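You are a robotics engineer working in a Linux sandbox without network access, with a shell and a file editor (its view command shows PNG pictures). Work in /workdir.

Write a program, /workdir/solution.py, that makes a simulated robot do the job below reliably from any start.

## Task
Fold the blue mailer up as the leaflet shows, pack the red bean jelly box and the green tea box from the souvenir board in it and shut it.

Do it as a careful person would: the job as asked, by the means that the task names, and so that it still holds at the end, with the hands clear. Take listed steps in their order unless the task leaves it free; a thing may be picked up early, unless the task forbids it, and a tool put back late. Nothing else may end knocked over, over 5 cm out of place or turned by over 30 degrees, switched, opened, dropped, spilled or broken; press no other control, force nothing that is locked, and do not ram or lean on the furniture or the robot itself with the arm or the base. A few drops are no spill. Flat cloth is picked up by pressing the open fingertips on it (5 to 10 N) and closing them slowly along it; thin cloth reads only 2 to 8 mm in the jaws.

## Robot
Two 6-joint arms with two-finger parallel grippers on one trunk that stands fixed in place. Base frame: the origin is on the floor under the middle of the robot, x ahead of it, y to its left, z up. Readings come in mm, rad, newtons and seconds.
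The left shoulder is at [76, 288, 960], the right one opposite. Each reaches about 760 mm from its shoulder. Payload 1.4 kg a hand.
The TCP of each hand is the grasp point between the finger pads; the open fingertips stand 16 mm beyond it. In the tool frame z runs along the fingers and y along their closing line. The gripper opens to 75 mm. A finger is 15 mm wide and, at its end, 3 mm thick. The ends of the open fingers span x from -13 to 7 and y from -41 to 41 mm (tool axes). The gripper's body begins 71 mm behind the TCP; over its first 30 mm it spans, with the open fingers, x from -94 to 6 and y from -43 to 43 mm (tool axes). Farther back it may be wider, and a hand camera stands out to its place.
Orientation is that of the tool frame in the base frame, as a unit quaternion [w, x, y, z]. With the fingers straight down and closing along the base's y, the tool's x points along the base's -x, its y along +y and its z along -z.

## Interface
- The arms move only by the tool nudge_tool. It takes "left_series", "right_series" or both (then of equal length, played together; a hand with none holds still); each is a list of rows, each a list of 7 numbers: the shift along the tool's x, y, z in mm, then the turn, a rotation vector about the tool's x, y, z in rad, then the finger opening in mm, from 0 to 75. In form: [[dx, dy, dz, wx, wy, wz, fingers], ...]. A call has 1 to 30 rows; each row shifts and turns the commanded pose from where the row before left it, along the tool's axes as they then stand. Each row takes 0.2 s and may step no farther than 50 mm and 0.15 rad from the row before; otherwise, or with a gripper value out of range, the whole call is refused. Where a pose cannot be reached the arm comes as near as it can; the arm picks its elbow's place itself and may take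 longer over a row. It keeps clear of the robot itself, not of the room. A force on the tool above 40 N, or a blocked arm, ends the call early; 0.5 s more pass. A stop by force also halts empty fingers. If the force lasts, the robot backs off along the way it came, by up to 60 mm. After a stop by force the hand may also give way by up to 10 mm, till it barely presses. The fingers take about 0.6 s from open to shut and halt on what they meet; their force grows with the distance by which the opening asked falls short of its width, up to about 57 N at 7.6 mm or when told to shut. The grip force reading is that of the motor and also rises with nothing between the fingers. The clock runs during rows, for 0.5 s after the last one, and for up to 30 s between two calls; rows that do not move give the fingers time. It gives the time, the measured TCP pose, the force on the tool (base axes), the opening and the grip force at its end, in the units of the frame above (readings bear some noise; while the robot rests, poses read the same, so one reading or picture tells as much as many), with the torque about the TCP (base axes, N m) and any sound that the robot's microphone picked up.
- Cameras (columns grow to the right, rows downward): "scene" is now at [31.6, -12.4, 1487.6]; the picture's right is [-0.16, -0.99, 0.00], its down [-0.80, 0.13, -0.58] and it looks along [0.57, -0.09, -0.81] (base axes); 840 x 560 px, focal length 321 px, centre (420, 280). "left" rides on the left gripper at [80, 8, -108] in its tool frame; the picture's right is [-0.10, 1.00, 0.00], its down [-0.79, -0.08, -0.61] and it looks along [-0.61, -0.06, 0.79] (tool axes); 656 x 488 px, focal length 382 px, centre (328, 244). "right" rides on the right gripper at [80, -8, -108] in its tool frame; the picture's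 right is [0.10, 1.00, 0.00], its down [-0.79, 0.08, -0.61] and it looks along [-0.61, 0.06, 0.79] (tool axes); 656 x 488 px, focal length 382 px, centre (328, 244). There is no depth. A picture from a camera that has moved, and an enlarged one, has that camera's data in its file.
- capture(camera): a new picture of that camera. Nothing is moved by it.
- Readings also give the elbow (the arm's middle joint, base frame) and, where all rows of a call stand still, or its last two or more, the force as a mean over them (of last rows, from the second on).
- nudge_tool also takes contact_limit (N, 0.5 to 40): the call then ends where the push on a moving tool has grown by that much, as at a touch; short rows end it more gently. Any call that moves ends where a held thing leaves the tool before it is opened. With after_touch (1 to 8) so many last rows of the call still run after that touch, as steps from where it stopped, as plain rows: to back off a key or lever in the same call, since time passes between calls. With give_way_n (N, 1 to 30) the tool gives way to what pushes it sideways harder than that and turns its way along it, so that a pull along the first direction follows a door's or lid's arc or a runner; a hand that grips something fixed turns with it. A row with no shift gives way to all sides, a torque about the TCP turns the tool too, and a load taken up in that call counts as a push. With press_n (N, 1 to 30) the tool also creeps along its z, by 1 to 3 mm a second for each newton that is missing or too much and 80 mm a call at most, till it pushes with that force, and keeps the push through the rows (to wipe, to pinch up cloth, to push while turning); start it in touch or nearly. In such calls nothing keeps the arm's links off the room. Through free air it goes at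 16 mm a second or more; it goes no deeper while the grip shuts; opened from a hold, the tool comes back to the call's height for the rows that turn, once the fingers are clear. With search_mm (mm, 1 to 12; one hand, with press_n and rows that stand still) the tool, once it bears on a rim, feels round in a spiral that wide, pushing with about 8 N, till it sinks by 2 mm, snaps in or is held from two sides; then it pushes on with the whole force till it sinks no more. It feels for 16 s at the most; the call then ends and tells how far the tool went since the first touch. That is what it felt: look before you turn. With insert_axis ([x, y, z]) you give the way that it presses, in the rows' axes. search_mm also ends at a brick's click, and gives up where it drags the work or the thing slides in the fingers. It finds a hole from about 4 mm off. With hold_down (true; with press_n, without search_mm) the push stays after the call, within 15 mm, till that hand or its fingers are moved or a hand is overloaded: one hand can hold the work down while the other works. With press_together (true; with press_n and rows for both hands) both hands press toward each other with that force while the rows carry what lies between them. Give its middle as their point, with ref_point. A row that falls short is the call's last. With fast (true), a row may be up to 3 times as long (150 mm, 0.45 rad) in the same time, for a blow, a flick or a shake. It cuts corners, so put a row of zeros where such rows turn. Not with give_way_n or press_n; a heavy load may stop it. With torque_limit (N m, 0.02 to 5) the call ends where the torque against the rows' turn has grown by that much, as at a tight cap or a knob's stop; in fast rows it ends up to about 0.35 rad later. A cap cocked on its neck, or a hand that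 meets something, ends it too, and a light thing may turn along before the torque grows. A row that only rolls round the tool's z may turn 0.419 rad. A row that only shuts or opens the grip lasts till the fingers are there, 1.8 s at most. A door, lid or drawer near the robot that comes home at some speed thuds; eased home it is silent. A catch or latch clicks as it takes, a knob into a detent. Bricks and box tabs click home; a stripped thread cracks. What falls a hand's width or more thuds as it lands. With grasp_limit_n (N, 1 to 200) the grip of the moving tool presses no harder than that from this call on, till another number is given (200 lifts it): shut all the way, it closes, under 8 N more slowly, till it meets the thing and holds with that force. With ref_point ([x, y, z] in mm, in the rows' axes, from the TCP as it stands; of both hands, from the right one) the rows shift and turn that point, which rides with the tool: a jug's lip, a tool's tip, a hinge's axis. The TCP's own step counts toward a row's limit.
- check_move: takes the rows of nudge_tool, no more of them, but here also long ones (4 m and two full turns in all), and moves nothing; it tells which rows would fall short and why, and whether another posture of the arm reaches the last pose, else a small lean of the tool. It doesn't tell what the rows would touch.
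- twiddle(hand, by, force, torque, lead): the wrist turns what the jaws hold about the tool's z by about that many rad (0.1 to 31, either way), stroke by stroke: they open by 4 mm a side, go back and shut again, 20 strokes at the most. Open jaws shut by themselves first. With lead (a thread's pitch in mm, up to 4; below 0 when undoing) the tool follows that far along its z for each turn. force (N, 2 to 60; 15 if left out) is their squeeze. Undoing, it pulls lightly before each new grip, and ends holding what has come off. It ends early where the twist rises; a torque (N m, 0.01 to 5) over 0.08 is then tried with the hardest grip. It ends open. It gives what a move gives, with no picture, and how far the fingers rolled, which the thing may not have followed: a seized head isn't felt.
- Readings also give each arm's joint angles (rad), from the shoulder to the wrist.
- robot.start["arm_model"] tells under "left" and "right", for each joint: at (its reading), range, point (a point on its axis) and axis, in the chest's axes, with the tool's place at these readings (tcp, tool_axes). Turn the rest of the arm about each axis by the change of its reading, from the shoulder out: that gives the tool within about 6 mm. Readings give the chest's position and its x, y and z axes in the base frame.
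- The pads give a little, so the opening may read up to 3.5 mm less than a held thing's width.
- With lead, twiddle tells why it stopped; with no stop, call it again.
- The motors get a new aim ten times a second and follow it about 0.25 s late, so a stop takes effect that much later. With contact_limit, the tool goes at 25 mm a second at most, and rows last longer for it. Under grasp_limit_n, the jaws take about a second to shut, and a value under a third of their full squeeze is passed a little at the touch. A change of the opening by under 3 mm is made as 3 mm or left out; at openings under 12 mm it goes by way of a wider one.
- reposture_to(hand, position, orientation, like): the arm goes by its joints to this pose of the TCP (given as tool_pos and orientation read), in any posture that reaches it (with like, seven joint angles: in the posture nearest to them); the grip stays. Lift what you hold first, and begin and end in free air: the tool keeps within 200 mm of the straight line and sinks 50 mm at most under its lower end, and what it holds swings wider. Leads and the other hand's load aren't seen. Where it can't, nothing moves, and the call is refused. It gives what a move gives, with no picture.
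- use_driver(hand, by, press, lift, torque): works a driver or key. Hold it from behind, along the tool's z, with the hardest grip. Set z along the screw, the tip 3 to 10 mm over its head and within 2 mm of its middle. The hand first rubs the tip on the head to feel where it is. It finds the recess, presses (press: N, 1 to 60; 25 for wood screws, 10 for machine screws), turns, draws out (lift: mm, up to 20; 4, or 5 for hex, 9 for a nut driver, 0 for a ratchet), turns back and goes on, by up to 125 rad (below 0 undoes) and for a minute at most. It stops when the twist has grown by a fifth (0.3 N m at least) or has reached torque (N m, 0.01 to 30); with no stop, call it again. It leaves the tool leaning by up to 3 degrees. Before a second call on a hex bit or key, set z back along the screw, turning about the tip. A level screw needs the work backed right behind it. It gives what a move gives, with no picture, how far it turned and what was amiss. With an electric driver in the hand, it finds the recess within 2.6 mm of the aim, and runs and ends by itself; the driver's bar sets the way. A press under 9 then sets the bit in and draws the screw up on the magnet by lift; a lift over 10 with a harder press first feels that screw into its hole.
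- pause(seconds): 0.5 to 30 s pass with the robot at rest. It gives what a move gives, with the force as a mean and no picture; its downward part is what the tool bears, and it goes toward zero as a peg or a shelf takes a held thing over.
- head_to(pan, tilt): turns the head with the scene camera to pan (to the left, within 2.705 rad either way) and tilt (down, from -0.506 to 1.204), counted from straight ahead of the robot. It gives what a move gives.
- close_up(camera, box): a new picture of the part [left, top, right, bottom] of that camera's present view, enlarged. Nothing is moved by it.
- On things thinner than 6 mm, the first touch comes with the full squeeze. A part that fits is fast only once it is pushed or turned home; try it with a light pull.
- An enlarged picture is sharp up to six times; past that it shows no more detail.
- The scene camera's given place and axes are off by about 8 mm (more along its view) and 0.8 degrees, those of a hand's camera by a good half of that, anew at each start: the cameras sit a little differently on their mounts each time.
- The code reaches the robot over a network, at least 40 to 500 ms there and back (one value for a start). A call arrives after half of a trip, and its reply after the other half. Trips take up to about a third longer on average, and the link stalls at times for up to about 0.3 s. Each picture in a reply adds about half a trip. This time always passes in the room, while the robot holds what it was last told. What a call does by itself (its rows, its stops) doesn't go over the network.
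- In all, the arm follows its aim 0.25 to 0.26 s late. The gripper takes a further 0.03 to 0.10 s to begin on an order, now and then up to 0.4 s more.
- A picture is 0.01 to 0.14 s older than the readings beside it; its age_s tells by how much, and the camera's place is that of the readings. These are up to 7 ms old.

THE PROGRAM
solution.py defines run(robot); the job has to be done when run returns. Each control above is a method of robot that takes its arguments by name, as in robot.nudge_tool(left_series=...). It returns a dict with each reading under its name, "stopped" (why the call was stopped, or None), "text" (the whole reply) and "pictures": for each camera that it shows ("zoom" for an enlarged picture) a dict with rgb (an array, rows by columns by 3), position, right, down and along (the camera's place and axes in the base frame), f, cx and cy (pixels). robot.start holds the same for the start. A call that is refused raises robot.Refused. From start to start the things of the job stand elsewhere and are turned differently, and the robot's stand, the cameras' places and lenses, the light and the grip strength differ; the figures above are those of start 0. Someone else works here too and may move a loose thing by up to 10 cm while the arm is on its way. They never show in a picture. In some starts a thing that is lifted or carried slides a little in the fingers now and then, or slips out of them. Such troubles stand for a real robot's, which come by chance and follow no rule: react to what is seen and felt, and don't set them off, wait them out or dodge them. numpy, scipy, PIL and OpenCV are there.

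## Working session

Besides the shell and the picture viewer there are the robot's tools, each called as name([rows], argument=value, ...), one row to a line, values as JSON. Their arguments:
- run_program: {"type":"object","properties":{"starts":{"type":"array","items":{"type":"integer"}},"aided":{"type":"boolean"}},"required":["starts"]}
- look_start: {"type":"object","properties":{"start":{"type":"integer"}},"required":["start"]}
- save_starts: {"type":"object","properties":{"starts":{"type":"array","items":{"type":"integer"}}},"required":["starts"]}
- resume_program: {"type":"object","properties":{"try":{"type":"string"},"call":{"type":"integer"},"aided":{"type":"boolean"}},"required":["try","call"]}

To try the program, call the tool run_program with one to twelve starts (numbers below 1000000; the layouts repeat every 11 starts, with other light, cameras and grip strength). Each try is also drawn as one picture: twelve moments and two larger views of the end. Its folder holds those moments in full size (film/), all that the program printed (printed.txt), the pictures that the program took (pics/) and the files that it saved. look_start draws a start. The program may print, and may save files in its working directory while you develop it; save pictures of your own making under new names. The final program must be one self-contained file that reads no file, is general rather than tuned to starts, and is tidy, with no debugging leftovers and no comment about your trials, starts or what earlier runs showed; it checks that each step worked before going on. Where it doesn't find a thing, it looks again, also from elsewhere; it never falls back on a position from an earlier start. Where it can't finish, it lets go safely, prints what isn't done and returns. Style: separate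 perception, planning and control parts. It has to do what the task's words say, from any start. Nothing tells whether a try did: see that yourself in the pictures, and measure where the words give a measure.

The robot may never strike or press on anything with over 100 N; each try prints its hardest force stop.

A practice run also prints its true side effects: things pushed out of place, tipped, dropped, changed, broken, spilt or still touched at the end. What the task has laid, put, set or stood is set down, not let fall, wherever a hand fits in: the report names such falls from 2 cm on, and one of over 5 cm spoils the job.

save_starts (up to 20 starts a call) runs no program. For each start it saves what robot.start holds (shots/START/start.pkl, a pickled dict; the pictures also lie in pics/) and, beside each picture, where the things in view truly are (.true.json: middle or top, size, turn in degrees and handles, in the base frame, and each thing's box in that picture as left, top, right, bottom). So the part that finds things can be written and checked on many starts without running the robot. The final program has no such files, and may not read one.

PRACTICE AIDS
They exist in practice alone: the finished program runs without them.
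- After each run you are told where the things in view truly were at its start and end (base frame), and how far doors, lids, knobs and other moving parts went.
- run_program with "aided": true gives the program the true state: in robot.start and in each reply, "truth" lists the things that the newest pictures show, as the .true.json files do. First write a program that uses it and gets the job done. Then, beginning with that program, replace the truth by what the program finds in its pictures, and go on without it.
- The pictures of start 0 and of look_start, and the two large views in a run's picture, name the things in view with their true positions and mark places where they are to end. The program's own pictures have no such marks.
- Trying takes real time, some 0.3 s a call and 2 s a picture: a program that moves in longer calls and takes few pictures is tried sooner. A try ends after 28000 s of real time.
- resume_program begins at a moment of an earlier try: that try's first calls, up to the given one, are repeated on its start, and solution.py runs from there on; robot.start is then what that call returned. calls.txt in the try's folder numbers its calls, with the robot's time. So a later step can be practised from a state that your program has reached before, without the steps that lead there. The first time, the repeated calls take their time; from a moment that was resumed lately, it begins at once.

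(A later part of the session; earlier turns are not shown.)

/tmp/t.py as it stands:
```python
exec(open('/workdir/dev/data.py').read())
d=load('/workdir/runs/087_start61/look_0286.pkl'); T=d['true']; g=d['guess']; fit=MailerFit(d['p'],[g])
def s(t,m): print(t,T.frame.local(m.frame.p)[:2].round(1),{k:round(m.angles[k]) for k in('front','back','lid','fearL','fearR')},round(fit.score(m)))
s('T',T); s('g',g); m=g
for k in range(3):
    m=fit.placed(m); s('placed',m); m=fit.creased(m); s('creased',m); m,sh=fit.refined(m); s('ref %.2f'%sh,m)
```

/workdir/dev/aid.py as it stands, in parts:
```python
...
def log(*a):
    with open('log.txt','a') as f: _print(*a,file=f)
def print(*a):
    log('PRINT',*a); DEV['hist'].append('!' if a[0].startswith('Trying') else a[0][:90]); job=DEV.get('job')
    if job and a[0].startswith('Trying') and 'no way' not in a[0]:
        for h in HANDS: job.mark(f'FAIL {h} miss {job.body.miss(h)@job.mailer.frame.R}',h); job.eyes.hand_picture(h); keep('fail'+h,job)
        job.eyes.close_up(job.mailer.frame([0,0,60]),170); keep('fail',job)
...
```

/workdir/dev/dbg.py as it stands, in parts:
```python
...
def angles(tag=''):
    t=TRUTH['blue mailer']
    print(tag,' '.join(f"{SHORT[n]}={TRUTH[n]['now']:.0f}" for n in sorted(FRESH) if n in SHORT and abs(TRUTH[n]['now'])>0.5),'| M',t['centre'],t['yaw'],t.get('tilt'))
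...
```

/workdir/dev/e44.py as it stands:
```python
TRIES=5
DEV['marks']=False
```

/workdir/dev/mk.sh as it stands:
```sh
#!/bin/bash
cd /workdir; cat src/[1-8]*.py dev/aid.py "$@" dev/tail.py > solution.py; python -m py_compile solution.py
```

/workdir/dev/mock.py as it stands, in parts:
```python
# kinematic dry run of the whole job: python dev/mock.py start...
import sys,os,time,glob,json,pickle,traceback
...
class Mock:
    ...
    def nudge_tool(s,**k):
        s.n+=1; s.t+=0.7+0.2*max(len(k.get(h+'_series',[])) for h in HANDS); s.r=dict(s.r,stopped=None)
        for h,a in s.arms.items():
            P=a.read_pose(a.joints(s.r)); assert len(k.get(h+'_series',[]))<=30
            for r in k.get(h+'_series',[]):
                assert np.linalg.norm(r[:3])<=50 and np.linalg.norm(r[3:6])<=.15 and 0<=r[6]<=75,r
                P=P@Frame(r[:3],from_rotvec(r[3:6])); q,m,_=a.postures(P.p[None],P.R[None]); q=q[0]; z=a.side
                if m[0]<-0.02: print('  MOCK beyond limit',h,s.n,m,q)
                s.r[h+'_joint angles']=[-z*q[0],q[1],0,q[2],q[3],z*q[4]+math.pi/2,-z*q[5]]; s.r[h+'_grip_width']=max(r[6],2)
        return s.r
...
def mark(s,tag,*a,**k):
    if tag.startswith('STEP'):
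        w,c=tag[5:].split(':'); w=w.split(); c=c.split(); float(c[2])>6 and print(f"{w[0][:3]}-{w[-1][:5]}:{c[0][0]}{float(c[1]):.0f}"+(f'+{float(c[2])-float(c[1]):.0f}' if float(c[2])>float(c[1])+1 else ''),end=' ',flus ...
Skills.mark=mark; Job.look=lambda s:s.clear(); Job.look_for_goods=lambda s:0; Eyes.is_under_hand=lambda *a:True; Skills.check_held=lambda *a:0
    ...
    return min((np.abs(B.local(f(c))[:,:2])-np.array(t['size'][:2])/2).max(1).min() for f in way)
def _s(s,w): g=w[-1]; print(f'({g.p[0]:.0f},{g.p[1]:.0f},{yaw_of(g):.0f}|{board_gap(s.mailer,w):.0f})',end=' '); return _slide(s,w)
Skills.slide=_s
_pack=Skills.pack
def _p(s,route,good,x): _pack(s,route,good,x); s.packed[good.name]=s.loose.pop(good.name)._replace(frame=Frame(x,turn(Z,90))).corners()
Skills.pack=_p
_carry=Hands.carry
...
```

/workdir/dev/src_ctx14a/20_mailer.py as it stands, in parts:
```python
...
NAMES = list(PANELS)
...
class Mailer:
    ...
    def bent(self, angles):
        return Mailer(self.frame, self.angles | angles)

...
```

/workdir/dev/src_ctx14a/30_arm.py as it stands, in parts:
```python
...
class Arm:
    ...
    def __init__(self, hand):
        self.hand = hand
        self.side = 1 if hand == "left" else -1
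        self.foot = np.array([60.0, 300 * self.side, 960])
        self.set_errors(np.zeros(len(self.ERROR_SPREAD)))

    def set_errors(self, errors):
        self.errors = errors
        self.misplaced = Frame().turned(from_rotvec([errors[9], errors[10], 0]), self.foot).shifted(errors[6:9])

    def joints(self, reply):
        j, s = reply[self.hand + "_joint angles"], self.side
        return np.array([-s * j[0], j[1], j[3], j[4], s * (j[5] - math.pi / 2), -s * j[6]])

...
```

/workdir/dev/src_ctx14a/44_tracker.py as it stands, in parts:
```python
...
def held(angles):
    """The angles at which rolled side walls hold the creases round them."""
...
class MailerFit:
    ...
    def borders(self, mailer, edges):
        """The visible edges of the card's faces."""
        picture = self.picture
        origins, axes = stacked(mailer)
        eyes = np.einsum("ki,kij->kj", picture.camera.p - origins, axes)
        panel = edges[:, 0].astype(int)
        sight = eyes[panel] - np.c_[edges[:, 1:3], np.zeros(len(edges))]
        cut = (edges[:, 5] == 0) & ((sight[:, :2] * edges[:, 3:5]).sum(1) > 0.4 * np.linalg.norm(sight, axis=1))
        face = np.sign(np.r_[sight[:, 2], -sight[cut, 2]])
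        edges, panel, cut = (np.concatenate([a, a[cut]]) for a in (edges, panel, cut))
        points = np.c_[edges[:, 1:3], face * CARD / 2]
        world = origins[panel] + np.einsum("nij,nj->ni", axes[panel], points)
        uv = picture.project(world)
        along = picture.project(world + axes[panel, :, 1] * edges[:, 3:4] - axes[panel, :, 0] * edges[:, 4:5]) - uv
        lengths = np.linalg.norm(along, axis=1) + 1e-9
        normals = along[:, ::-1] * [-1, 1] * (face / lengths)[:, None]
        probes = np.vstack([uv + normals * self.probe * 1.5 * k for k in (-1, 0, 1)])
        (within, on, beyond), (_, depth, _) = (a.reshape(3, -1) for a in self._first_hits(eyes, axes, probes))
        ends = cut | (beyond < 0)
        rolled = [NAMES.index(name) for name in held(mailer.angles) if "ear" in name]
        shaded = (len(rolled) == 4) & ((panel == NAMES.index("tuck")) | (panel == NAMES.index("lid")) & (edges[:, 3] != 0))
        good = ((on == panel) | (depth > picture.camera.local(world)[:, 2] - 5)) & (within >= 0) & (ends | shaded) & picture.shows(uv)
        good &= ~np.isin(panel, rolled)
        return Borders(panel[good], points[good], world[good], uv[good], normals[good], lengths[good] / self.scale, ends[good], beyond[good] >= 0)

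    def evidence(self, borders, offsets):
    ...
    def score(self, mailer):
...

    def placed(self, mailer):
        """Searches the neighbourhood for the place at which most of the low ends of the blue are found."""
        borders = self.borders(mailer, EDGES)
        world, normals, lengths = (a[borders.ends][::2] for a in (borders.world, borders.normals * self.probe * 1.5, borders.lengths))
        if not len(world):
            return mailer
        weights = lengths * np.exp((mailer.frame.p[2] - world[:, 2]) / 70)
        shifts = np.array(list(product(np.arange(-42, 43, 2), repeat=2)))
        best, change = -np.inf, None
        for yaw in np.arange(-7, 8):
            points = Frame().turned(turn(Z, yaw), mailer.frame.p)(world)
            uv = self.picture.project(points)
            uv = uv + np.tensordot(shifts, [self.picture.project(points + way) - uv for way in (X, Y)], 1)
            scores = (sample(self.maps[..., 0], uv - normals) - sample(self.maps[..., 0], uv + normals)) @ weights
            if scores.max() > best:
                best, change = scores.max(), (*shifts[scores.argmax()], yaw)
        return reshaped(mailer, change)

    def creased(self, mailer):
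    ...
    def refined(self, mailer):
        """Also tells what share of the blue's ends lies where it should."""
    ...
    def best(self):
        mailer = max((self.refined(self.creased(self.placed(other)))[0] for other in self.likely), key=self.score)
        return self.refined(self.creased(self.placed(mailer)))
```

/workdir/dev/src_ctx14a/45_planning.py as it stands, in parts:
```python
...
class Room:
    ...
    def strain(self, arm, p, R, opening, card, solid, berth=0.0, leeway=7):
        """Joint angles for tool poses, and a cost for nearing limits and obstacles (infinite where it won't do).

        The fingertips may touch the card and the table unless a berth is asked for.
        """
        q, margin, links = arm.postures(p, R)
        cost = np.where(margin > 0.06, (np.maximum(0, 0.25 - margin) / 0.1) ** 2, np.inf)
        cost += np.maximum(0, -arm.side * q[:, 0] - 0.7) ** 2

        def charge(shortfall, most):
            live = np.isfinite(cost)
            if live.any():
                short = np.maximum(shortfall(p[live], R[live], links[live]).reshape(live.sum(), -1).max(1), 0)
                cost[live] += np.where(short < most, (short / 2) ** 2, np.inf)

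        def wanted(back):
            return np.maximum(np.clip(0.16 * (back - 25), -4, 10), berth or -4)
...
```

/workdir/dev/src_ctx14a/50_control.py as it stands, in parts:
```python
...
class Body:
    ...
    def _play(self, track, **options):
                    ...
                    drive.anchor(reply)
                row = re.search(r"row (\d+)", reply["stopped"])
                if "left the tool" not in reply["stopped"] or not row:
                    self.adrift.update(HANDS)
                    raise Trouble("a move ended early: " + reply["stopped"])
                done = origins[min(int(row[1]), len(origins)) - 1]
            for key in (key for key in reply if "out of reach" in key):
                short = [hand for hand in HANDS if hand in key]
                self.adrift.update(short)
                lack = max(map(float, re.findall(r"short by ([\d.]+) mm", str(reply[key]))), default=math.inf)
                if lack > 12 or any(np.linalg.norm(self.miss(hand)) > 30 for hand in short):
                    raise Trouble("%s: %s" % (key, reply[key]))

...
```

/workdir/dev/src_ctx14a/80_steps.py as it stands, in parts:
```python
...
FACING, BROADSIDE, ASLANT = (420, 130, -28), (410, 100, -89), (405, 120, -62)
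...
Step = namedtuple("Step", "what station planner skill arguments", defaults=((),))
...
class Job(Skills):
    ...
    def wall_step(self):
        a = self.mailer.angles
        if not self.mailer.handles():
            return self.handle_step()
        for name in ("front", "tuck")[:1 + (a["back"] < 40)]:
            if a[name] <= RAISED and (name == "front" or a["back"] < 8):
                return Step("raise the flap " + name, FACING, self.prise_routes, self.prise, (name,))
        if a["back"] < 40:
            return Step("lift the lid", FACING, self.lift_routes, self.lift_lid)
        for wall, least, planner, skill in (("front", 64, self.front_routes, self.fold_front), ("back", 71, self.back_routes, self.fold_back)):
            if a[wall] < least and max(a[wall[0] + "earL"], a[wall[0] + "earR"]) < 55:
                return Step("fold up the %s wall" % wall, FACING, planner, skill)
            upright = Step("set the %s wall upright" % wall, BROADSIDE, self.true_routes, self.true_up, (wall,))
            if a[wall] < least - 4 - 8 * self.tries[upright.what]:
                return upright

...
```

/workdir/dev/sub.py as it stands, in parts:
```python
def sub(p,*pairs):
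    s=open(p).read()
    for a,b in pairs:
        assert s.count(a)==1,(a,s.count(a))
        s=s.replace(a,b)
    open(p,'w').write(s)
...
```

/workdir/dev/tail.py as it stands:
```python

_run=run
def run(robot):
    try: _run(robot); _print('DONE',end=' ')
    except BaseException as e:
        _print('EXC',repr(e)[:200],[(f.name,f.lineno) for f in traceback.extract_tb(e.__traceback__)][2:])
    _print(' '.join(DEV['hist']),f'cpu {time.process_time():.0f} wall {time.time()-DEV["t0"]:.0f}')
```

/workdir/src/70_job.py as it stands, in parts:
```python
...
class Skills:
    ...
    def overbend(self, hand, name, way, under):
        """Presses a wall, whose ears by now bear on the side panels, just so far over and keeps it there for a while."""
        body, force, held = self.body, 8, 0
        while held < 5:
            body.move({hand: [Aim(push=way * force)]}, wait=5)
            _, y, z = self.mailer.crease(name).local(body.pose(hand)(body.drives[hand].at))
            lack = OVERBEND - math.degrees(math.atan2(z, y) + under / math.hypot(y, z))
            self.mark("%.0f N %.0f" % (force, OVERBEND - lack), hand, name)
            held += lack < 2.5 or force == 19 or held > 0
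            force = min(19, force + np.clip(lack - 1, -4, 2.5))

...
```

```bash
cd /workdir && export OMP_NUM_THREADS=1 && python - <<'E'
import sys; sys.path.insert(0,'dev')
from sub import *
sub('src/44_tracker.py',
('''        good &= ~np.isin(panel, rolled)
''','''        good &= ~np.isin(panel, rolled)
        lengths *= np.where((panel == NAMES.index("front")) & (face * axes[panel, 2, 2] < -0.12), 0.3, 1)     # lies in deep shadow
'''))
E
python /tmp/t.py; time python dev/trk.py 087_start6 2>&1 | cut -c1-220; grep -A32 "STEP bend the tuck" runs/087_start63/log.txt | tail -22 | cut -c1-120
```

```text
T [0. 0.] {'front': 72, 'back': 79, 'lid': 0, 'fearL': 0, 'fearR': 0} 79846
g [-1.5  3.4] {'front': 73, 'back': 86, 'lid': 1, 'fearL': 0, 'fearR': 2} 70579
placed [ 0.4 -0.6] {'front': 73, 'back': 86, 'lid': 1, 'fearL': 0, 'fearR': 2} 71564
creased [ 0.4 -0.6] {'front': 73, 'back': 80, 'lid': -1, 'fearL': 0, 'fearR': -1} 80187
ref 0.72 [-0.6 -0.6] {'front': 74, 'back': 80, 'lid': -1, 'fearL': 0, 'fearR': -1} 80308
placed [-0.6 -0.6] {'front': 74, 'back': 80, 'lid': -1, 'fearL': 0, 'fearR': -1} 80308
creased [-0.6 -0.6] {'front': 74, 'back': 80, 'lid': -1, 'fearL': 0, 'fearR': -1} 80311
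ref 0.71 [-0.6 -0.7] {'front': 74, 'back': 80, 'lid': -1, 'fearL': 0, 'fearR': -1} 80310
placed [-0.6 -0.7] {'front': 74, 'back': 80, 'lid': -1, 'fearL': 0, 'fearR': -1} 80310
creased [-0.6 -0.7] {'front': 74, 'back': 80, 'lid': -1, 'fearL': 0, 'fearR': -1} 80310
ref 0.71 [-0.6 -0.7] {'front': 74, 'back': 80, 'lid': -1, 'fearL': 0, 'fearR': -1} 80309
187 t 3.0336583188128343 share [50.4 67.6 83.1]
x:-0.3/1.1 y:0.1/0.9 yaw:0.0/0.3 front:0.5/2.1 back:-0.1/1.6 lid:0.8/2.9 tuck:-0.7/2.8 fearR:0.5/2.0 bearR:0.0/1.3 outerR:0.0/0.4 topR:0.1/2.0 innerR:-0.1/2.2 wingR:-0.1/2.3 fearL:0.3/1.3 bearL:0.5/2.2 outerL:0.0/0.7 top
10 087_60/0273 fold-bearL sh0.89 g393 wingL=0-6
17 087_60/0470 roll-L sh0.69 g660 wingL=0-8
18 087_60/0498 roll-L sh0.72 g191 wingL=0-6
40 087_61/0319 fold-bearL sh0.66 g-1624 y=0+9 front=72-7 bearR?=-8+13
92 087_63/0820 tuck-lid sh0.60 g-112 tuck=69+8
93 087_63/0850 tuck-lid sh0.71 g-185 lid=67-29 tuck=103-38
170 087_67/0302 fold-bearL sh0.81 g360 wingL=0-7
bad 7
  s #790 [ 24  56 191] g74/0 F4,14
  s #793 [ 26  20 167] g62/0 F9,14
  s #796 [ 24   4 142] g56/1 F3,14
  s #799 [ 24 -11 125] g46/2 F8,14
  STOP 800 stopped in row 2 (left hand): the held thing left the tool; the commanded pose is now the 
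  s #803 [ 25 -21 109] g46/3 F9,16
  s #806 [ 26 -27  90] g46/4 F1,15
  STOP 807 stopped in row 1 (left hand): the held thing left the tool; the commanded pose is now the 
  s #810 [ 27 -27  89] g45/1 F6,13
  in #810 [ 27 -27  89] g45/1 F6,13
SAW #819 0.59 lid=41 tuck=68 wingL=98 y=153 
SAW #820 0.61 tuck=77 ERR tuck+8
STEP tuck the lid in: left 1.6 1.6 #820 t=1479
  drift [452.4 153.4 746.6]
  s #831 [ 27 -12 138] g72/0 F7,13
  s #832 [ 25 -14 126] g59/1 F2,14
  s #834 [ 25 -14 122] g53/1 F3,13
  s #837 [ 26 -13 118] g47/1 F4,12
  s #840 [ 25 -21 105] g47/1 F8,13
  s #841 [ 26 -26  88] g47/0 F3,14
  s #842 [ 26 -28  82] g44/1 F6,13
  in #842 [ 26 -28  82] g44/1 F6,13
real	4m52.488s
user	9m33.075s
sys	0m5.950s
```

```bash
cd /workdir && export OMP_NUM_THREADS=1 && python - <<'E'
import sys; sys.path.insert(0,'dev')
from sub import *
sub('src/44_tracker.py',
('def placed(self, mailer):','def placed(self, mailer, low):'),
('world[:, 2]) / 70)','world[:, 2]) / low)'),
('''        mailer = max((self.refined(self.creased(self.placed(other)))[0] for other in self.likely), key=self.score)
        return self.refined(self.creased(self.placed(mailer)))
''','''        def score(fit):
            return self.score(fit[0])

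        first = max((self.refined(self.creased(self.placed(other, 70))) for other in self.likely), key=score)
        return max(first, self.refined(self.creased(self.placed(first[0], 70 if held(first[0].angles) else 30))), key=score)
'''))
E
time python dev/trk.py 087 2>&1 | grep -v 087_73 | cut -c1-220
```

```text
336 t 3.059257423601192 share [39.4 62.  83.5]
x:-0.3/1.3 y:0.0/0.9 yaw:0.0/0.4 front:0.5/2.2 back:-0.1/1.8 lid:0.7/2.7 tuck:-1.0/3.1 fearR:0.5/2.1 bearR:0.0/1.1 outerR:0.0/0.5 topR:0.1/2.0 innerR:-0.2/2.2 wingR:-0.1/2.5 fearL:0.3/1.3 bearL:0.5/1.9 outerL:0.0/1.1 top
24 087_55/0721 tuck-lid sh0.67 g155 lid=71+16 tuck=102-11
77 087_57/0738 tuck-lid sh0.76 g186 lid=66+21 tuck=104-13
118 087_59/0281 fold-bearR sh0.87 g-117 wingL=1-7
119 087_59/0316 fold-fearL sh0.88 g319 wingR?=0-6 wingL=1-8
120 087_59/0344 fold-fearR sh0.87 g254 wingL=1-8
121 087_59/0368 rais-L sh0.91 g365 wingL=1-7
122 087_59/0382 ~ sh0.89 g307 wingL=1-6
147 087_60/0273 fold-bearL sh0.89 g393 wingL=0-6
152 087_60/0402 ~ sh0.84 g-7 wingL=0-7
154 087_60/0470 roll-L sh0.69 g660 wingL=0-8
155 087_60/0498 roll-L sh0.72 g191 wingL=0-6
229 087_63/0820 tuck-lid sh0.60 g-112 tuck=69+8
230 087_63/0850 tuck-lid sh0.66 g-14 lid=67-29 tuck=103-38
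307 087_67/0302 fold-bearL sh0.81 g360 wingL=0-7
308 087_67/0334 fold-bearR sh0.81 g277 wingL=0-6
bad 20
real	8m50.050s
user	17m12.397s
sys	0m16.062s
```

```bash
cd /workdir && grep -c "robot's body" runs/08[3-7]*/log.txt | grep -v ":0"; grep -h -A3 "robot's body" runs/08[3-7]*/log.txt | grep UNSETT | sed 's/.*lag/lag/' | head -20; sed -n 146,148p runs/087_start61/calls.txt | cut -c1-200; cat runs/08[3-7]*/log.txt | grep SHORT | sed 's/.*(row [0-9]*: //; s/; short.*//' | sort | uniq -c
```

```text
runs/086_start46/log.txt:5
runs/086_start51/log.txt:1
runs/087_start61/log.txt:16
lag [ 0.6  4.4 -1.1 -4.   2.7 -2. ] q [ 39.  38. 150. -60.  15.  84.]
lag [ 1.1 -0.  -0.3 -0.9 -0.6  0.4] q [ 41.  36. 141. -50.  15.  45.]
lag [-1.2  6.6 -7.7  4.1 -1.6 -1.7] q [-60.  60.  72.  78.  42. -53.]
lag [-3.   6.8 -7.9  4.9 -0.7 -3.6] q [-60.  60.  72.  78.  42. -53.]
lag [-3.3  7.4 -8.3  4.8 -1.4 -3.3] q [-60.  60.  73.  77.  42. -53.]
lag [-3.4  4.  -1.7  0.8 -1.9 -3.1] q [-60.  60.  73.  77.  42. -53.]
146 290.4 s nudge_tool
147 291.4 s nudge_tool
148 292.4 s nudge_tool
     14 the arm would meet the other arm
     22 the arm would meet the robot's body
```

```bash
cd /workdir && export OMP_NUM_THREADS=1 && python - <<'E'
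import sys; sys.path.insert(0,'dev')
from sub import *
sub('src/45_planning.py',
('''        cost += np.maximum(0, -arm.side * q[:, 0] - 0.7) ** 2
''','''        across = -arm.side * q[:, 0]            # the elbow then nears the trunk
        cost += np.maximum(0, across - 0.7) ** 2 + (np.maximum(0, across - 0.95) / 0.03) ** 2
        for barred in arm.barred:
            cost += 3 * np.maximum(0, 1 - np.linalg.norm(q - barred, axis=1) / 0.3)
'''))
sub('src/30_arm.py',
('''        self.set_errors(np.zeros(len(self.ERROR_SPREAD)))
''','''        self.barred = []                    # postures at which the robot found itself in the arm's way
        self.set_errors(np.zeros(len(self.ERROR_SPREAD)))
'''))
sub('src/50_control.py',
('''                self.adrift.update(short)
''','''                self.adrift.update(short)
                for hand in short:
                    self.arms[hand].barred.append(self.joints(hand))
'''))
sub('src/70_job.py',
('force = min(19, force + np.clip(lack - 1, -4, 2.5))','force = np.clip(force + np.clip(lack - 1, -4, 2.5), 3, 19)'))
sub('src/80_steps.py',
('''            if a[wall] < least and max(a[wall[0] + "earL"], a[wall[0] + "earR"]) < 55:
                return''','''            ear = max(wall[0] + "earL", wall[0] + "earR", key=a.get)
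            if a[wall] < least and a[ear] < 55:
                flatten = Step("flatten the ear " + ear, FACING, self.sweep_routes, self.sweep, (ear, -5, 10))
                if a[ear] > 28 + 5 * self.tries[flatten.what]:          # it would prop its wall up
                    return flatten
                return'''))
sub('dev/mock.py',
("def _s(s,w): g=w[-1];","def _s(s,w):\n    r=_s0(s,w)\n    if s.mailer.angles['fearL']==19: s.mailer=s.mailer.bent({'fearL':36})\n    return r\ndef _s0(s,w): g=w[-1];"),
("float(c[2])>6 and","(float(c[2])>6 or 'flatten' in w) and"))
E
bash dev/mockall.sh | sed 's/carry [0-9]* z [0-9]* gap [0-9]* [0-9]* [0-9.]*s/c/g'
```

```text
start 0 rai-tuck:linf (465,130,-28|48) lif-lid:l7 fol-wall:l6 fol-bearL:l20 (425,125,-89|49) pac-box:r10 (450,120,-62|137) c c ok 390 calls 966s cpu 25
start 1 rai-tuck:linf (420,155,-28|9) fol-bearL:l67 (410,125,-96|22) pac-box:r9 (405,120,-62|73) c c ok 383 calls 951s cpu 27
start 2 rai-tuck:linf (420,180,-21|23) fol-bearL:linf (410,175,-96|19) rai-L:l9 (410,125,-96|47) pac-box:l13 (405,95,-55|27) c c ok 395 calls 971s cpu 33
start 3 rai-tuck:linf (465,105,-28|78) fol-wall:l7 fol-bearL:l13 (425,100,-96|112) c pac-box:r8 (450,70,-69|201) c ok 389 calls 957s cpu 25
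start 4 rai-tuck:linf (465,130,-28|-2) lif-lid:l7 fol-wall:l6 fol-bearL:l20 (425,100,-89|95) c pac-box:r7 c ben-flap:l6 ok 378 calls 939s cpu 21
start 5 rai-tuck:linf (420,155,-28|23) fol-bearL:l67 (410,125,-89|17) pac-box:r16 (420,120,-55|68) c c ok 385 calls 958s cpu 24
start 6 lif-lid:linf (420,180,-21|28) fol-bearL:linf (395,250,-96|18) fol-bearR:r8 rai-L:l96 (425,275,-82|25) rai-L:l24 (455,275,-82|27) rai-L:l20 rol-R:linf (410,175,-89|52) pac-box:l9 (435,145,-62|40) c c ok 422 calls 1033s cpu 50
start 7 rai-front:linf (435,180,-28|47) lif-lid:l6 fla-fearL:l-0 fol-bearL:l61 (410,275,-89|30) rai-L:l57 (440,250,-75|29) rai-R:r12 (410,275,-89|29) rol-R:r148 (410,175,-89|47) pac-box:l32 (405,195,-62|56) c c ok 448 calls 1086s cpu 37
start 8 rai-front:linf (480,130,-28|56) lif-lid:l7 fla-fearL:l-0 fol-bearL:l8 (425,225,-89|60) rai-L:l11 (440,225,-82|60) c pac-box:linf (450,120,-69|82) c ok 430 calls 1042s cpu 27
start 9 rai-tuck:linf (390,280,-28|22) lif-lid:l7 fol-wall:l8 fol-bearL:linf (365,275,-89|18) fol-fearL:l7 rai-L:linf (440,275,-110|28) rai-L:l112 (395,150,-117|25) rai-L:l86 (440,200,-117|16) rai-L:l50 rol-L:linf (410,300,-96|16) rol-L:l47 (395,300,-89|24) rol-L:l31 rol-R:linf (365,200,-82|51) pac-box:r181 (405,195,-55|34) c pac-box:l11 (405,195,-55|34) pac-box:l11 (405,195,-55|34) pac-box:l11 c ok 472 calls 1139s cpu 73
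start 10 rai-tuck:linf (420,230,-21|5) fol-bearL:linf (410,125,-96|16) pac-box:r9 (405,145,-62|10) c pac-box:r15 (405,195,-62|24) c ok 394 calls 971s cpu 32
```

```bash
cd /workdir && export OMP_NUM_THREADS=1 && sed -i 's| + (np.maximum(0, across - 0.95) / 0.03) \*\* 2||' src/45_planning.py && sed -e 's|if m\[0\]<-0.02:|ELB.append((*a.chain(q)[1][2]*[1,z,1],*np.degrees(q[:2]*[-z,1])))\n                if m[0]<-0.02:|' -e 's|^ARGS=|ELB=[]; ARGS=|' dev/mock.py > /tmp/mock2.py && cat >> /tmp/mock2.py <<'E'
E=np.array(ELB)
for y in range(40,200,15):
    e=E[(E[:,1]>=y)&(E[:,1]<y+15)]
    if len(e): print(e[e[:,0].argmin()].round())
E
(python /tmp/mock2.py 1 2 5 6 > /tmp/m0.txt & python /tmp/mock2.py 7 9 10 > /tmp/m1.txt; wait); grep -h "^\[" /tmp/m0.txt /tmp/m1.txt
```

```text
[ 180.   69. 1069.   62.   66.]
[ 164.   81. 1102.   65.   58.]
[ 154.  100. 1131.   65.   50.]
[ 152.  113. 1145.   64.   45.]
[ 142.  123. 1158.   65.   42.]
[ 141.  132. 1165.   64.   39.]
[ 143.  157. 1180.   60.   33.]
[ 131.  173. 1192.   61.   28.]
[ 121.  187. 1201.   62.   24.]
[ 123.  191. 1202.   60.   24.]
[ 178.   54. 1038.   64.   73.]
[ 176.   62. 1059.   64.   68.]
[ 161.   85. 1109.   65.   56.]
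[ 151.   95. 1128.   66.   51.]
[ 140.  112. 1149.   67.   44.]
[ 138.  116. 1153.   67.   43.]
[ 144.  132. 1164.   64.   39.]
[ 144.  156. 1180.   60.   34.]
[ 136.  171. 1190.   59.   29.]
[ 130.  187. 1199.   58.   25.]
[ 123.  204. 1206.   57.   21.]
```

```bash
cd /workdir && python - <<'E'
import glob,re,numpy as np
for f in sorted(glob.glob('/workdir/runs/08[3-7]*/log.txt')):
    last={}; step=''; st={}; out=[]
    for l in open(f):
        if l.startswith('STEP'): step=l[5:28].split(':')[0]
        if l.startswith('  SLIDE'): step='slide'
        if l.startswith('GOOD'):
            m=re.search(r'GOOD (\w+) \(array\(\[ *(-?[\d.]+) *, *(-?[\d.]+)',l)
            if not m: out.append(l.strip()[:20]); continue
            p=np.array([float(m[2]),float(m[3])]); d=np.linalg.norm(p-last.get(m[1],p)); last[m[1]]=p
            if d>8 and m[1] not in step: out.append(f'{m[1]} moved {d:.0f} during {step}')
        if l.startswith('SAW') and float(l.split()[2])>.5:
            n={k:int(v) for k,v in re.findall(r'\b([xy])=(-?\d+)',l)}; d=np.hypot(*[n.get(k,st.get(k,0))-st.get(k,n.get(k,0)) for k in 'xy']); st.update(n)
            if d>32 and step!='slide' and 'front wall' not in step: out.append(f'mailer {d:.0f} {step}')
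        if 'PRINT' in l and 'pack' in l and 'Trying' in l: out.append(l[16:90].strip())
    if out: print(f[14:25],out)
E
```

```text
083_start25 ['gre moved 41 during pack the red bean jelly']
083_start30 ['pack the red bean jelly box: the box is not where it was seen']
083_start32 ['red moved 147 during roll the side wall R', 'gre moved 171 during slide']
085_start35 ['pack the green tea box: the box is not in the fingers as it should be']
085_start36 ['pack the green tea box: the right hand is held up', 'pack the green tea box: no way was found to pack the green tea box', 'pack the green tea box: no way was found to pack the green tea box', 'pack the green tea box: no way was found to pack the green tea box', 'pack the green tea box: no way was found to pack the green tea box']
085_start37 ['pack the green tea box: the box is not in the fingers as it should be']
085_start41 ['pack the red bean jelly box: the box is not where it was seen', 'pack the red bean jelly box: the box is not in the fingers as it should be']
085_start43 ['gre moved 43 during roll the side wall R', 'pack the red bean jelly box: the box is not in the fingers as it should be']
086_start51 ['pack the red bean jelly box: the box is not where it was seen']
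086_start52 ['pack the red bean jelly box: the box is not where it was seen']
```

```bash
cd /workdir && bash dev/mk.sh dev/e44.py
```

```text
(no output)
```

run_program(starts=[66,68,69,70,71,72,74,75,76,84,95,83], aided=true)

```text
start 66: the program ran to its end; ended at 1439 s after 808 calls; force stops 0; side effects: none; picture: runs/088_start66/film.png
truly, at the start (base frame, mm): blue mailer middle [442.0, 122.0, 744.0], turned -74.0 degrees; red bean jelly box middle [491.0, -261.0, 760.0], turned -116.0 degrees; blue mailer inside top [446.0, 123.0, 746.0], turned -74.0 degrees; green tea box middle [579.0, -303.0, 759.0], turned -116.0 degrees; blue mailer left inner wall middle [387.0, 311.0, 744.0], turned to 0.0 degrees (shut 90.0, open 0.0); blue mailer left wall top middle [397.0, 277.0, 744.0], turned to 0.0 degrees (shut 90.0, open 0.0); blue mailer left outer wall middle [407.0, 243.0, 744.0], turned to -0.0 degrees (shut 90.0, open 0.0); blue mailer left front ear middle [326.0, 208.0, 744.0], turned to -0.0 degrees (shut 90.0, open 0.0); blue mailer left back ear middle [494.0, 257.0, 744.0], turned to 0.0 degrees (shut 90.0, open 0.0); blue mailer left lid wing middle [582.0, 273.0, 744.0], turned to 0.0 degrees (shut 90.0, open 0.0); blue mailer front wall middle [357.0, 97.0, 744.0], turned to 0.0 degrees (shut 90.0, open 0.0); souvenir board middle [537.0, -283.0, 748.0], turned -116.0 degrees; blue mailer back wall middle [528.0, 147.0, 744.0], turned to -0.0 degrees (shut 90.0, open 0.0)
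truly, at the end (base frame, mm): blue mailer middle [436.0, 89.0, 744.0], turned -62.0 degrees; blue mailer left wall top middle [394.0, 169.0, 810.0], turned to 86.9 degrees (shut 90.0, open 0.0); blue mailer left outer wall middle [393.0, 172.0, 777.0], turned to 89.6 degrees (shut 90.0, open 0.0); blue mailer left inner wall middle [396.0, 166.0, 778.0], turned to 92.5 degrees (shut 90.0, open 0.0); blue mailer left front ear middle [366.0, 155.0, 776.0], turned to 89.5 degrees (shut 90.0, open 0.0); souvenir board middle [537.0, -283.0, 748.0], turned -116.0 degrees; blue mailer left lid wing middle [401.0, 160.0, 783.0], turned to 98.5 degrees (shut 90.0, open 0.0)
truly, parts that move: blue mailer left inner wall turns from 90 (shut) to 0 (open) degrees: 0 at the start, 0 to 103.8 on the way, 92.5 at the end; blue mailer left wall top turns from 90 (shut) to 0 (open) degrees: 0 at the start, 0 to 98.2 on the way, 86.9 at the end; blue mailer left outer wall turns from 90 (shut) to 0 (open) degrees: -0 at the start, -0 to 90.4 on the way, 89.6 at the end; blue mailer left front ear turns from 90 (shut) to 0 (open) degrees: -0 at the start, -16.1 to 153.1 on the way, 89.5 at the end; blue mailer left back ear turns from 90 (shut) to 0 (open) degrees: 0 at the start, -45.7 to 149.1 on the way, 89.5 at the end; blue mailer left lid wing turns from 90 (shut) to 0 (open) degrees: 0 at the start, 0 to 166 on the way, 98.5 at the end; blue mailer front wall turns from 90 (shut) to 0 (open) degrees: 0 at the start, 0 to 143.9 on the way, 89.4 at the end; blue mailer back wall turns from 90 (shut) to 0 (open) degrees: -0 at the start, -0 to 152.5 on the way, 91 at the end
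DONE rais-front ~ rais-tuck ~ lift-lid fold-the fold-the ~ ~ fold-bearL fold-bearR fold-fearL fold-fearR rais-L set-back roll-L rais-R roll-R pack-red pack-green ! pack-green ! pack-green fold-wingL fold-wingR bend-tuck ~ tuck-lid shut-lid The mailer is folded up, packed and shut. cpu 121 wall 1973

start 68: the program ran to its end; ended at 1750 s after 769 calls; force stops 0; side effects: none; picture: runs/088_start68/film.png
truly, at the start (base frame, mm): blue mailer middle [422.0, 282.0, 746.0], turned -55.0 degrees; red bean jelly box middle [566.0, -69.0, 761.0], turned 166.0 degrees; blue mailer inside top [426.0, 284.0, 748.0], turned -55.0 degrees; green tea box middle [542.0, -168.0, 762.0], turned 166.0 degrees; blue mailer left inner wall middle [309.0, 443.0, 746.0], turned to 0.0 degrees (shut 90.0, open 0.0); blue mailer left wall top middle [329.0, 414.0, 746.0], turned to 0.0 degrees (shut 90.0, open 0.0); blue mailer left outer wall middle [350.0, 385.0, 746.0], turned to -0.0 degrees (shut 90.0, open 0.0); blue mailer left front ear middle [284.0, 326.0, 746.0], turned to -0.0 degrees (shut 90.0, open 0.0); blue mailer left back ear middle [428.0, 427.0, 746.0], turned to 0.0 degrees (shut 90.0, open 0.0); blue mailer left lid wing middle [506.0, 470.0, 746.0], turned to 0.0 degrees (shut 90.0, open 0.0); blue mailer front wall middle [350.0, 231.0, 746.0], turned to 0.0 degrees (shut 90.0, open 0.0); blue mailer back wall middle [495.0, 333.0, 746.0], turned to -0.0 degrees (shut 90.0, open 0.0); blue mailer lid middle [567.0, 384.0, 746.0], turned to -0.0 degrees (shut 90.0, open 0.0)
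truly, at the end (base frame, mm): blue mailer middle [412.0, 119.0, 746.0], turned -62.0 degrees; blue mailer inside top [416.0, 120.0, 748.0], turned -62.0 degrees; blue mailer left wall top middle [370.0, 198.0, 812.0], turned to 86.8 degrees (shut 90.0, open 0.0); blue mailer left outer wall middle [369.0, 201.0, 779.0], turned to 89.6 degrees (shut 90.0, open 0.0); blue mailer left back ear middle [398.0, 213.0, 777.0], turned to 89.5 degrees (shut 90.0, open 0.0); blue mailer left inner wall middle [372.0, 195.0, 780.0], turned to 92.5 degrees (shut 90.0, open 0.0); blue mailer left front ear middle [342.0, 183.0, 778.0], turned to 89.5 degrees (shut 90.0, open 0.0); blue mailer left lid wing middle [377.0, 188.0, 785.0], turned to 100.8 degrees (shut 90.0, open 0.0); blue mailer lid middle [413.0, 119.0, 809.0], turned to 91.4 degrees (shut 90.0, open 0.0); blue mailer back wall middle [462.0, 145.0, 779.0], turned to 91.0 degrees (shut 90.0, open 0.0)
truly, parts that move: blue mailer left inner wall turns from 90 (shut) to 0 (open) degrees: 0 at the start, 0 to 109.7 on the way, 92.5 at the end; blue mailer left wall top turns from 90 (shut) to 0 (open) degrees: 0 at the start, -0.1 to 99.4 on the way, 86.8 at the end; blue mailer left outer wall turns from 90 (shut) to 0 (open) degrees: -0 at the start, -0 to 90.4 on the way, 89.6 at the end; blue mailer left front ear turns from 90 (shut) to 0 (open) degrees: -0 at the start, -9.8 to 152.9 on the way, 89.5 at the end; blue mailer left back ear turns from 90 (shut) to 0 (open) degrees: 0 at the start, -30.8 to 148 on the way, 89.5 at the end; blue mailer left lid wing turns from 90 (shut) to 0 (open) degrees: 0 at the start, 0 to 169.8 on the way, 100.8 at the end; blue mailer front wall turns from 90 (shut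) to 0 (open) degrees: 0 at the start, 0 to 141.1 on the way, 89.3 at the end; blue mailer back wall turns from 90 (shut) to 0 (open) degrees: -0 at the start, -0 to 148.8 on the way, 91 at the end
DONE rais-front ~ rais-tuck lift-lid ~ fold-the fold-the ~ ~ fold-bearL fold-bearR fold-fearL fold-fearR rais-L set-back roll-L rais-R roll-R ~ pack-red pack-green fold-wingL fold-wingR bend-tuck tuck-lid shut-lid The mailer is folded up, packed and shut. cpu 115 wall 2301

start 69: the program ran to its end; ended at 1447 s after 710 calls; force stops 0; side effects: none; picture: runs/088_start69/film.png
truly, at the start (base frame, mm): blue mailer middle [460.0, 40.0, 743.0], turned -128.0 degrees; red bean jelly box middle [440.0, -352.0, 758.0], turned -147.0 degrees; blue mailer inside top [463.0, 37.0, 744.0], turned -128.0 degrees; green tea box middle [492.0, -430.0, 757.0], turned -147.0 degrees; blue mailer left front ear middle [462.0, 184.0, 743.0], turned to -0.0 degrees (shut 90.0, open 0.0); souvenir board middle [467.0, -393.0, 746.0], turned -147.0 degrees; blue mailer front wall middle [390.0, 94.0, 743.0], turned to 0.0 degrees (shut 90.0, open 0.0); blue mailer left inner wall middle [582.0, 195.0, 743.0], turned to 0.0 degrees (shut 90.0, open 0.0); blue mailer left wall top middle [560.0, 167.0, 743.0], turned to 0.0 degrees (shut 90.0, open 0.0); blue mailer left outer wall middle [538.0, 139.0, 743.0], turned to -0.0 degrees (shut 90.0, open 0.0)
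truly, at the end (base frame, mm): blue mailer middle [447.0, 109.0, 743.0], turned -63.0 degrees; blue mailer inside top [451.0, 110.0, 744.0], turned -63.0 degrees; green tea box middle [440.0, 140.0, 754.0], turned -153.0 degrees; souvenir board middle [467.0, -393.0, 746.0], turned -147.0 degrees; blue mailer left wall top middle [406.0, 189.0, 808.0], turned to 81.6 degrees (shut 90.0, open 0.0); blue mailer left outer wall middle [405.0, 192.0, 775.0], turned to 89.6 degrees (shut 90.0, open 0.0); blue mailer left back ear middle [434.0, 203.0, 773.0], turned to 89.5 degrees (shut 90.0, open 0.0); blue mailer left inner wall middle [408.0, 185.0, 777.0], turned to 97.7 degrees (shut 90.0, open 0.0); blue mailer left front ear middle [378.0, 174.0, 774.0], turned to 89.5 degrees (shut 90.0, open 0.0); blue mailer left lid wing middle [413.0, 179.0, 782.0], turned to 99.7 degrees (shut 90.0, open 0.0)
truly, parts that move: blue mailer left front ear turns from 90 (shut) to 0 (open) degrees: -0 at the start, -6.7 to 150.5 on the way, 89.5 at the end; blue mailer front wall turns from 90 (shut) to 0 (open) degrees: 0 at the start, 0 to 139.6 on the way, 89.4 at the end; blue mailer left inner wall turns from 90 (shut) to 0 (open) degrees: 0 at the start, 0 to 109.9 on the way, 97.7 at the end; blue mailer left wall top turns from 90 (shut) to 0 (open) degrees: 0 at the start, -0.1 to 98.1 on the way, 81.6 at the end; blue mailer left outer wall turns from 90 (shut) to 0 (open) degrees: -0 at the start, -0 to 90.4 on the way, 89.6 at the end; blue mailer left back ear turns from 90 (shut) to 0 (open) degrees: 0 at the start, -50.3 to 142.7 on the way, 89.5 at the end; blue mailer right front ear turns from 90 (shut) to 0 (open) degrees: -0 at the start, -6.7 to 153.8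 on the way, 89.5 at the end; blue mailer back wall turns from 90 (shut) to 0 (open) degrees: -0 at the start, -0 to 153.8 on the way, 91 at the end
DONE rais-front ~ rais-tuck ~ lift-lid fold-the ~ fold-the ~ fold-bearL fold-bearR fold-fearL fold-fearR rais-L set-back roll-L rais-R roll-R pack-red pack-green fold-wingL fold-wingR bend-tuck ~ tuck-lid shut-lid The mailer is folded up, packed and shut. cpu 126 wall 2009

start 70: the program ran to its end; ended at 1356 s after 738 calls; force stops 1, the hardest at 40 N; side effects: none; picture: runs/088_start70/film.png
truly, at the start (base frame, mm): blue mailer middle [455.0, -51.0, 736.0], turned -117.0 degrees; red bean jelly box middle [440.0, -319.0, 751.0], turned -151.0 degrees; blue mailer inside top [458.0, -53.0, 738.0], turned -117.0 degrees; green tea box middle [486.0, -404.0, 750.0], turned -151.0 degrees; blue mailer right inner wall middle [365.0, -226.0, 736.0], turned to 0.0 degrees (shut 90.0, open 0.0); blue mailer right wall top middle [381.0, -195.0, 736.0], turned to 0.0 degrees (shut 90.0, open 0.0); blue mailer right outer wall middle [397.0, -163.0, 736.0], turned to -0.0 degrees (shut 90.0, open 0.0); blue mailer right front ear middle [324.0, -113.0, 736.0], turned to -0.0 degrees (shut 90.0, open 0.0); souvenir board middle [464.0, -364.0, 740.0], turned -151.0 degrees; blue mailer right back ear middle [481.0, -193.0, 736.0], turned to 0.0 degrees (shut 90.0, open 0.0); blue mailer right lid wing middle [564.0, -226.0, 736.0], turned to 0.0 degrees (shut 90.0, open 0.0); blue mailer front wall middle [376.0, -11.0, 736.0], turned to 0.0 degrees (shut 90.0, open 0.0); blue mailer left front ear middle [429.0, 91.0, 736.0], turned to -0.0 degrees (shut 90.0, open 0.0); blue mailer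 back wall middle [534.0, -92.0, 736.0], turned to -0.0 degrees (shut 90.0, open 0.0); blue mailer left inner wall middle [545.0, 124.0, 736.0], turned to 0.0 degrees (shut 90.0, open 0.0); blue mailer left wall top middle [529.0, 93.0, 736.0], turned to 0.0 degrees (shut 90.0, open 0.0)
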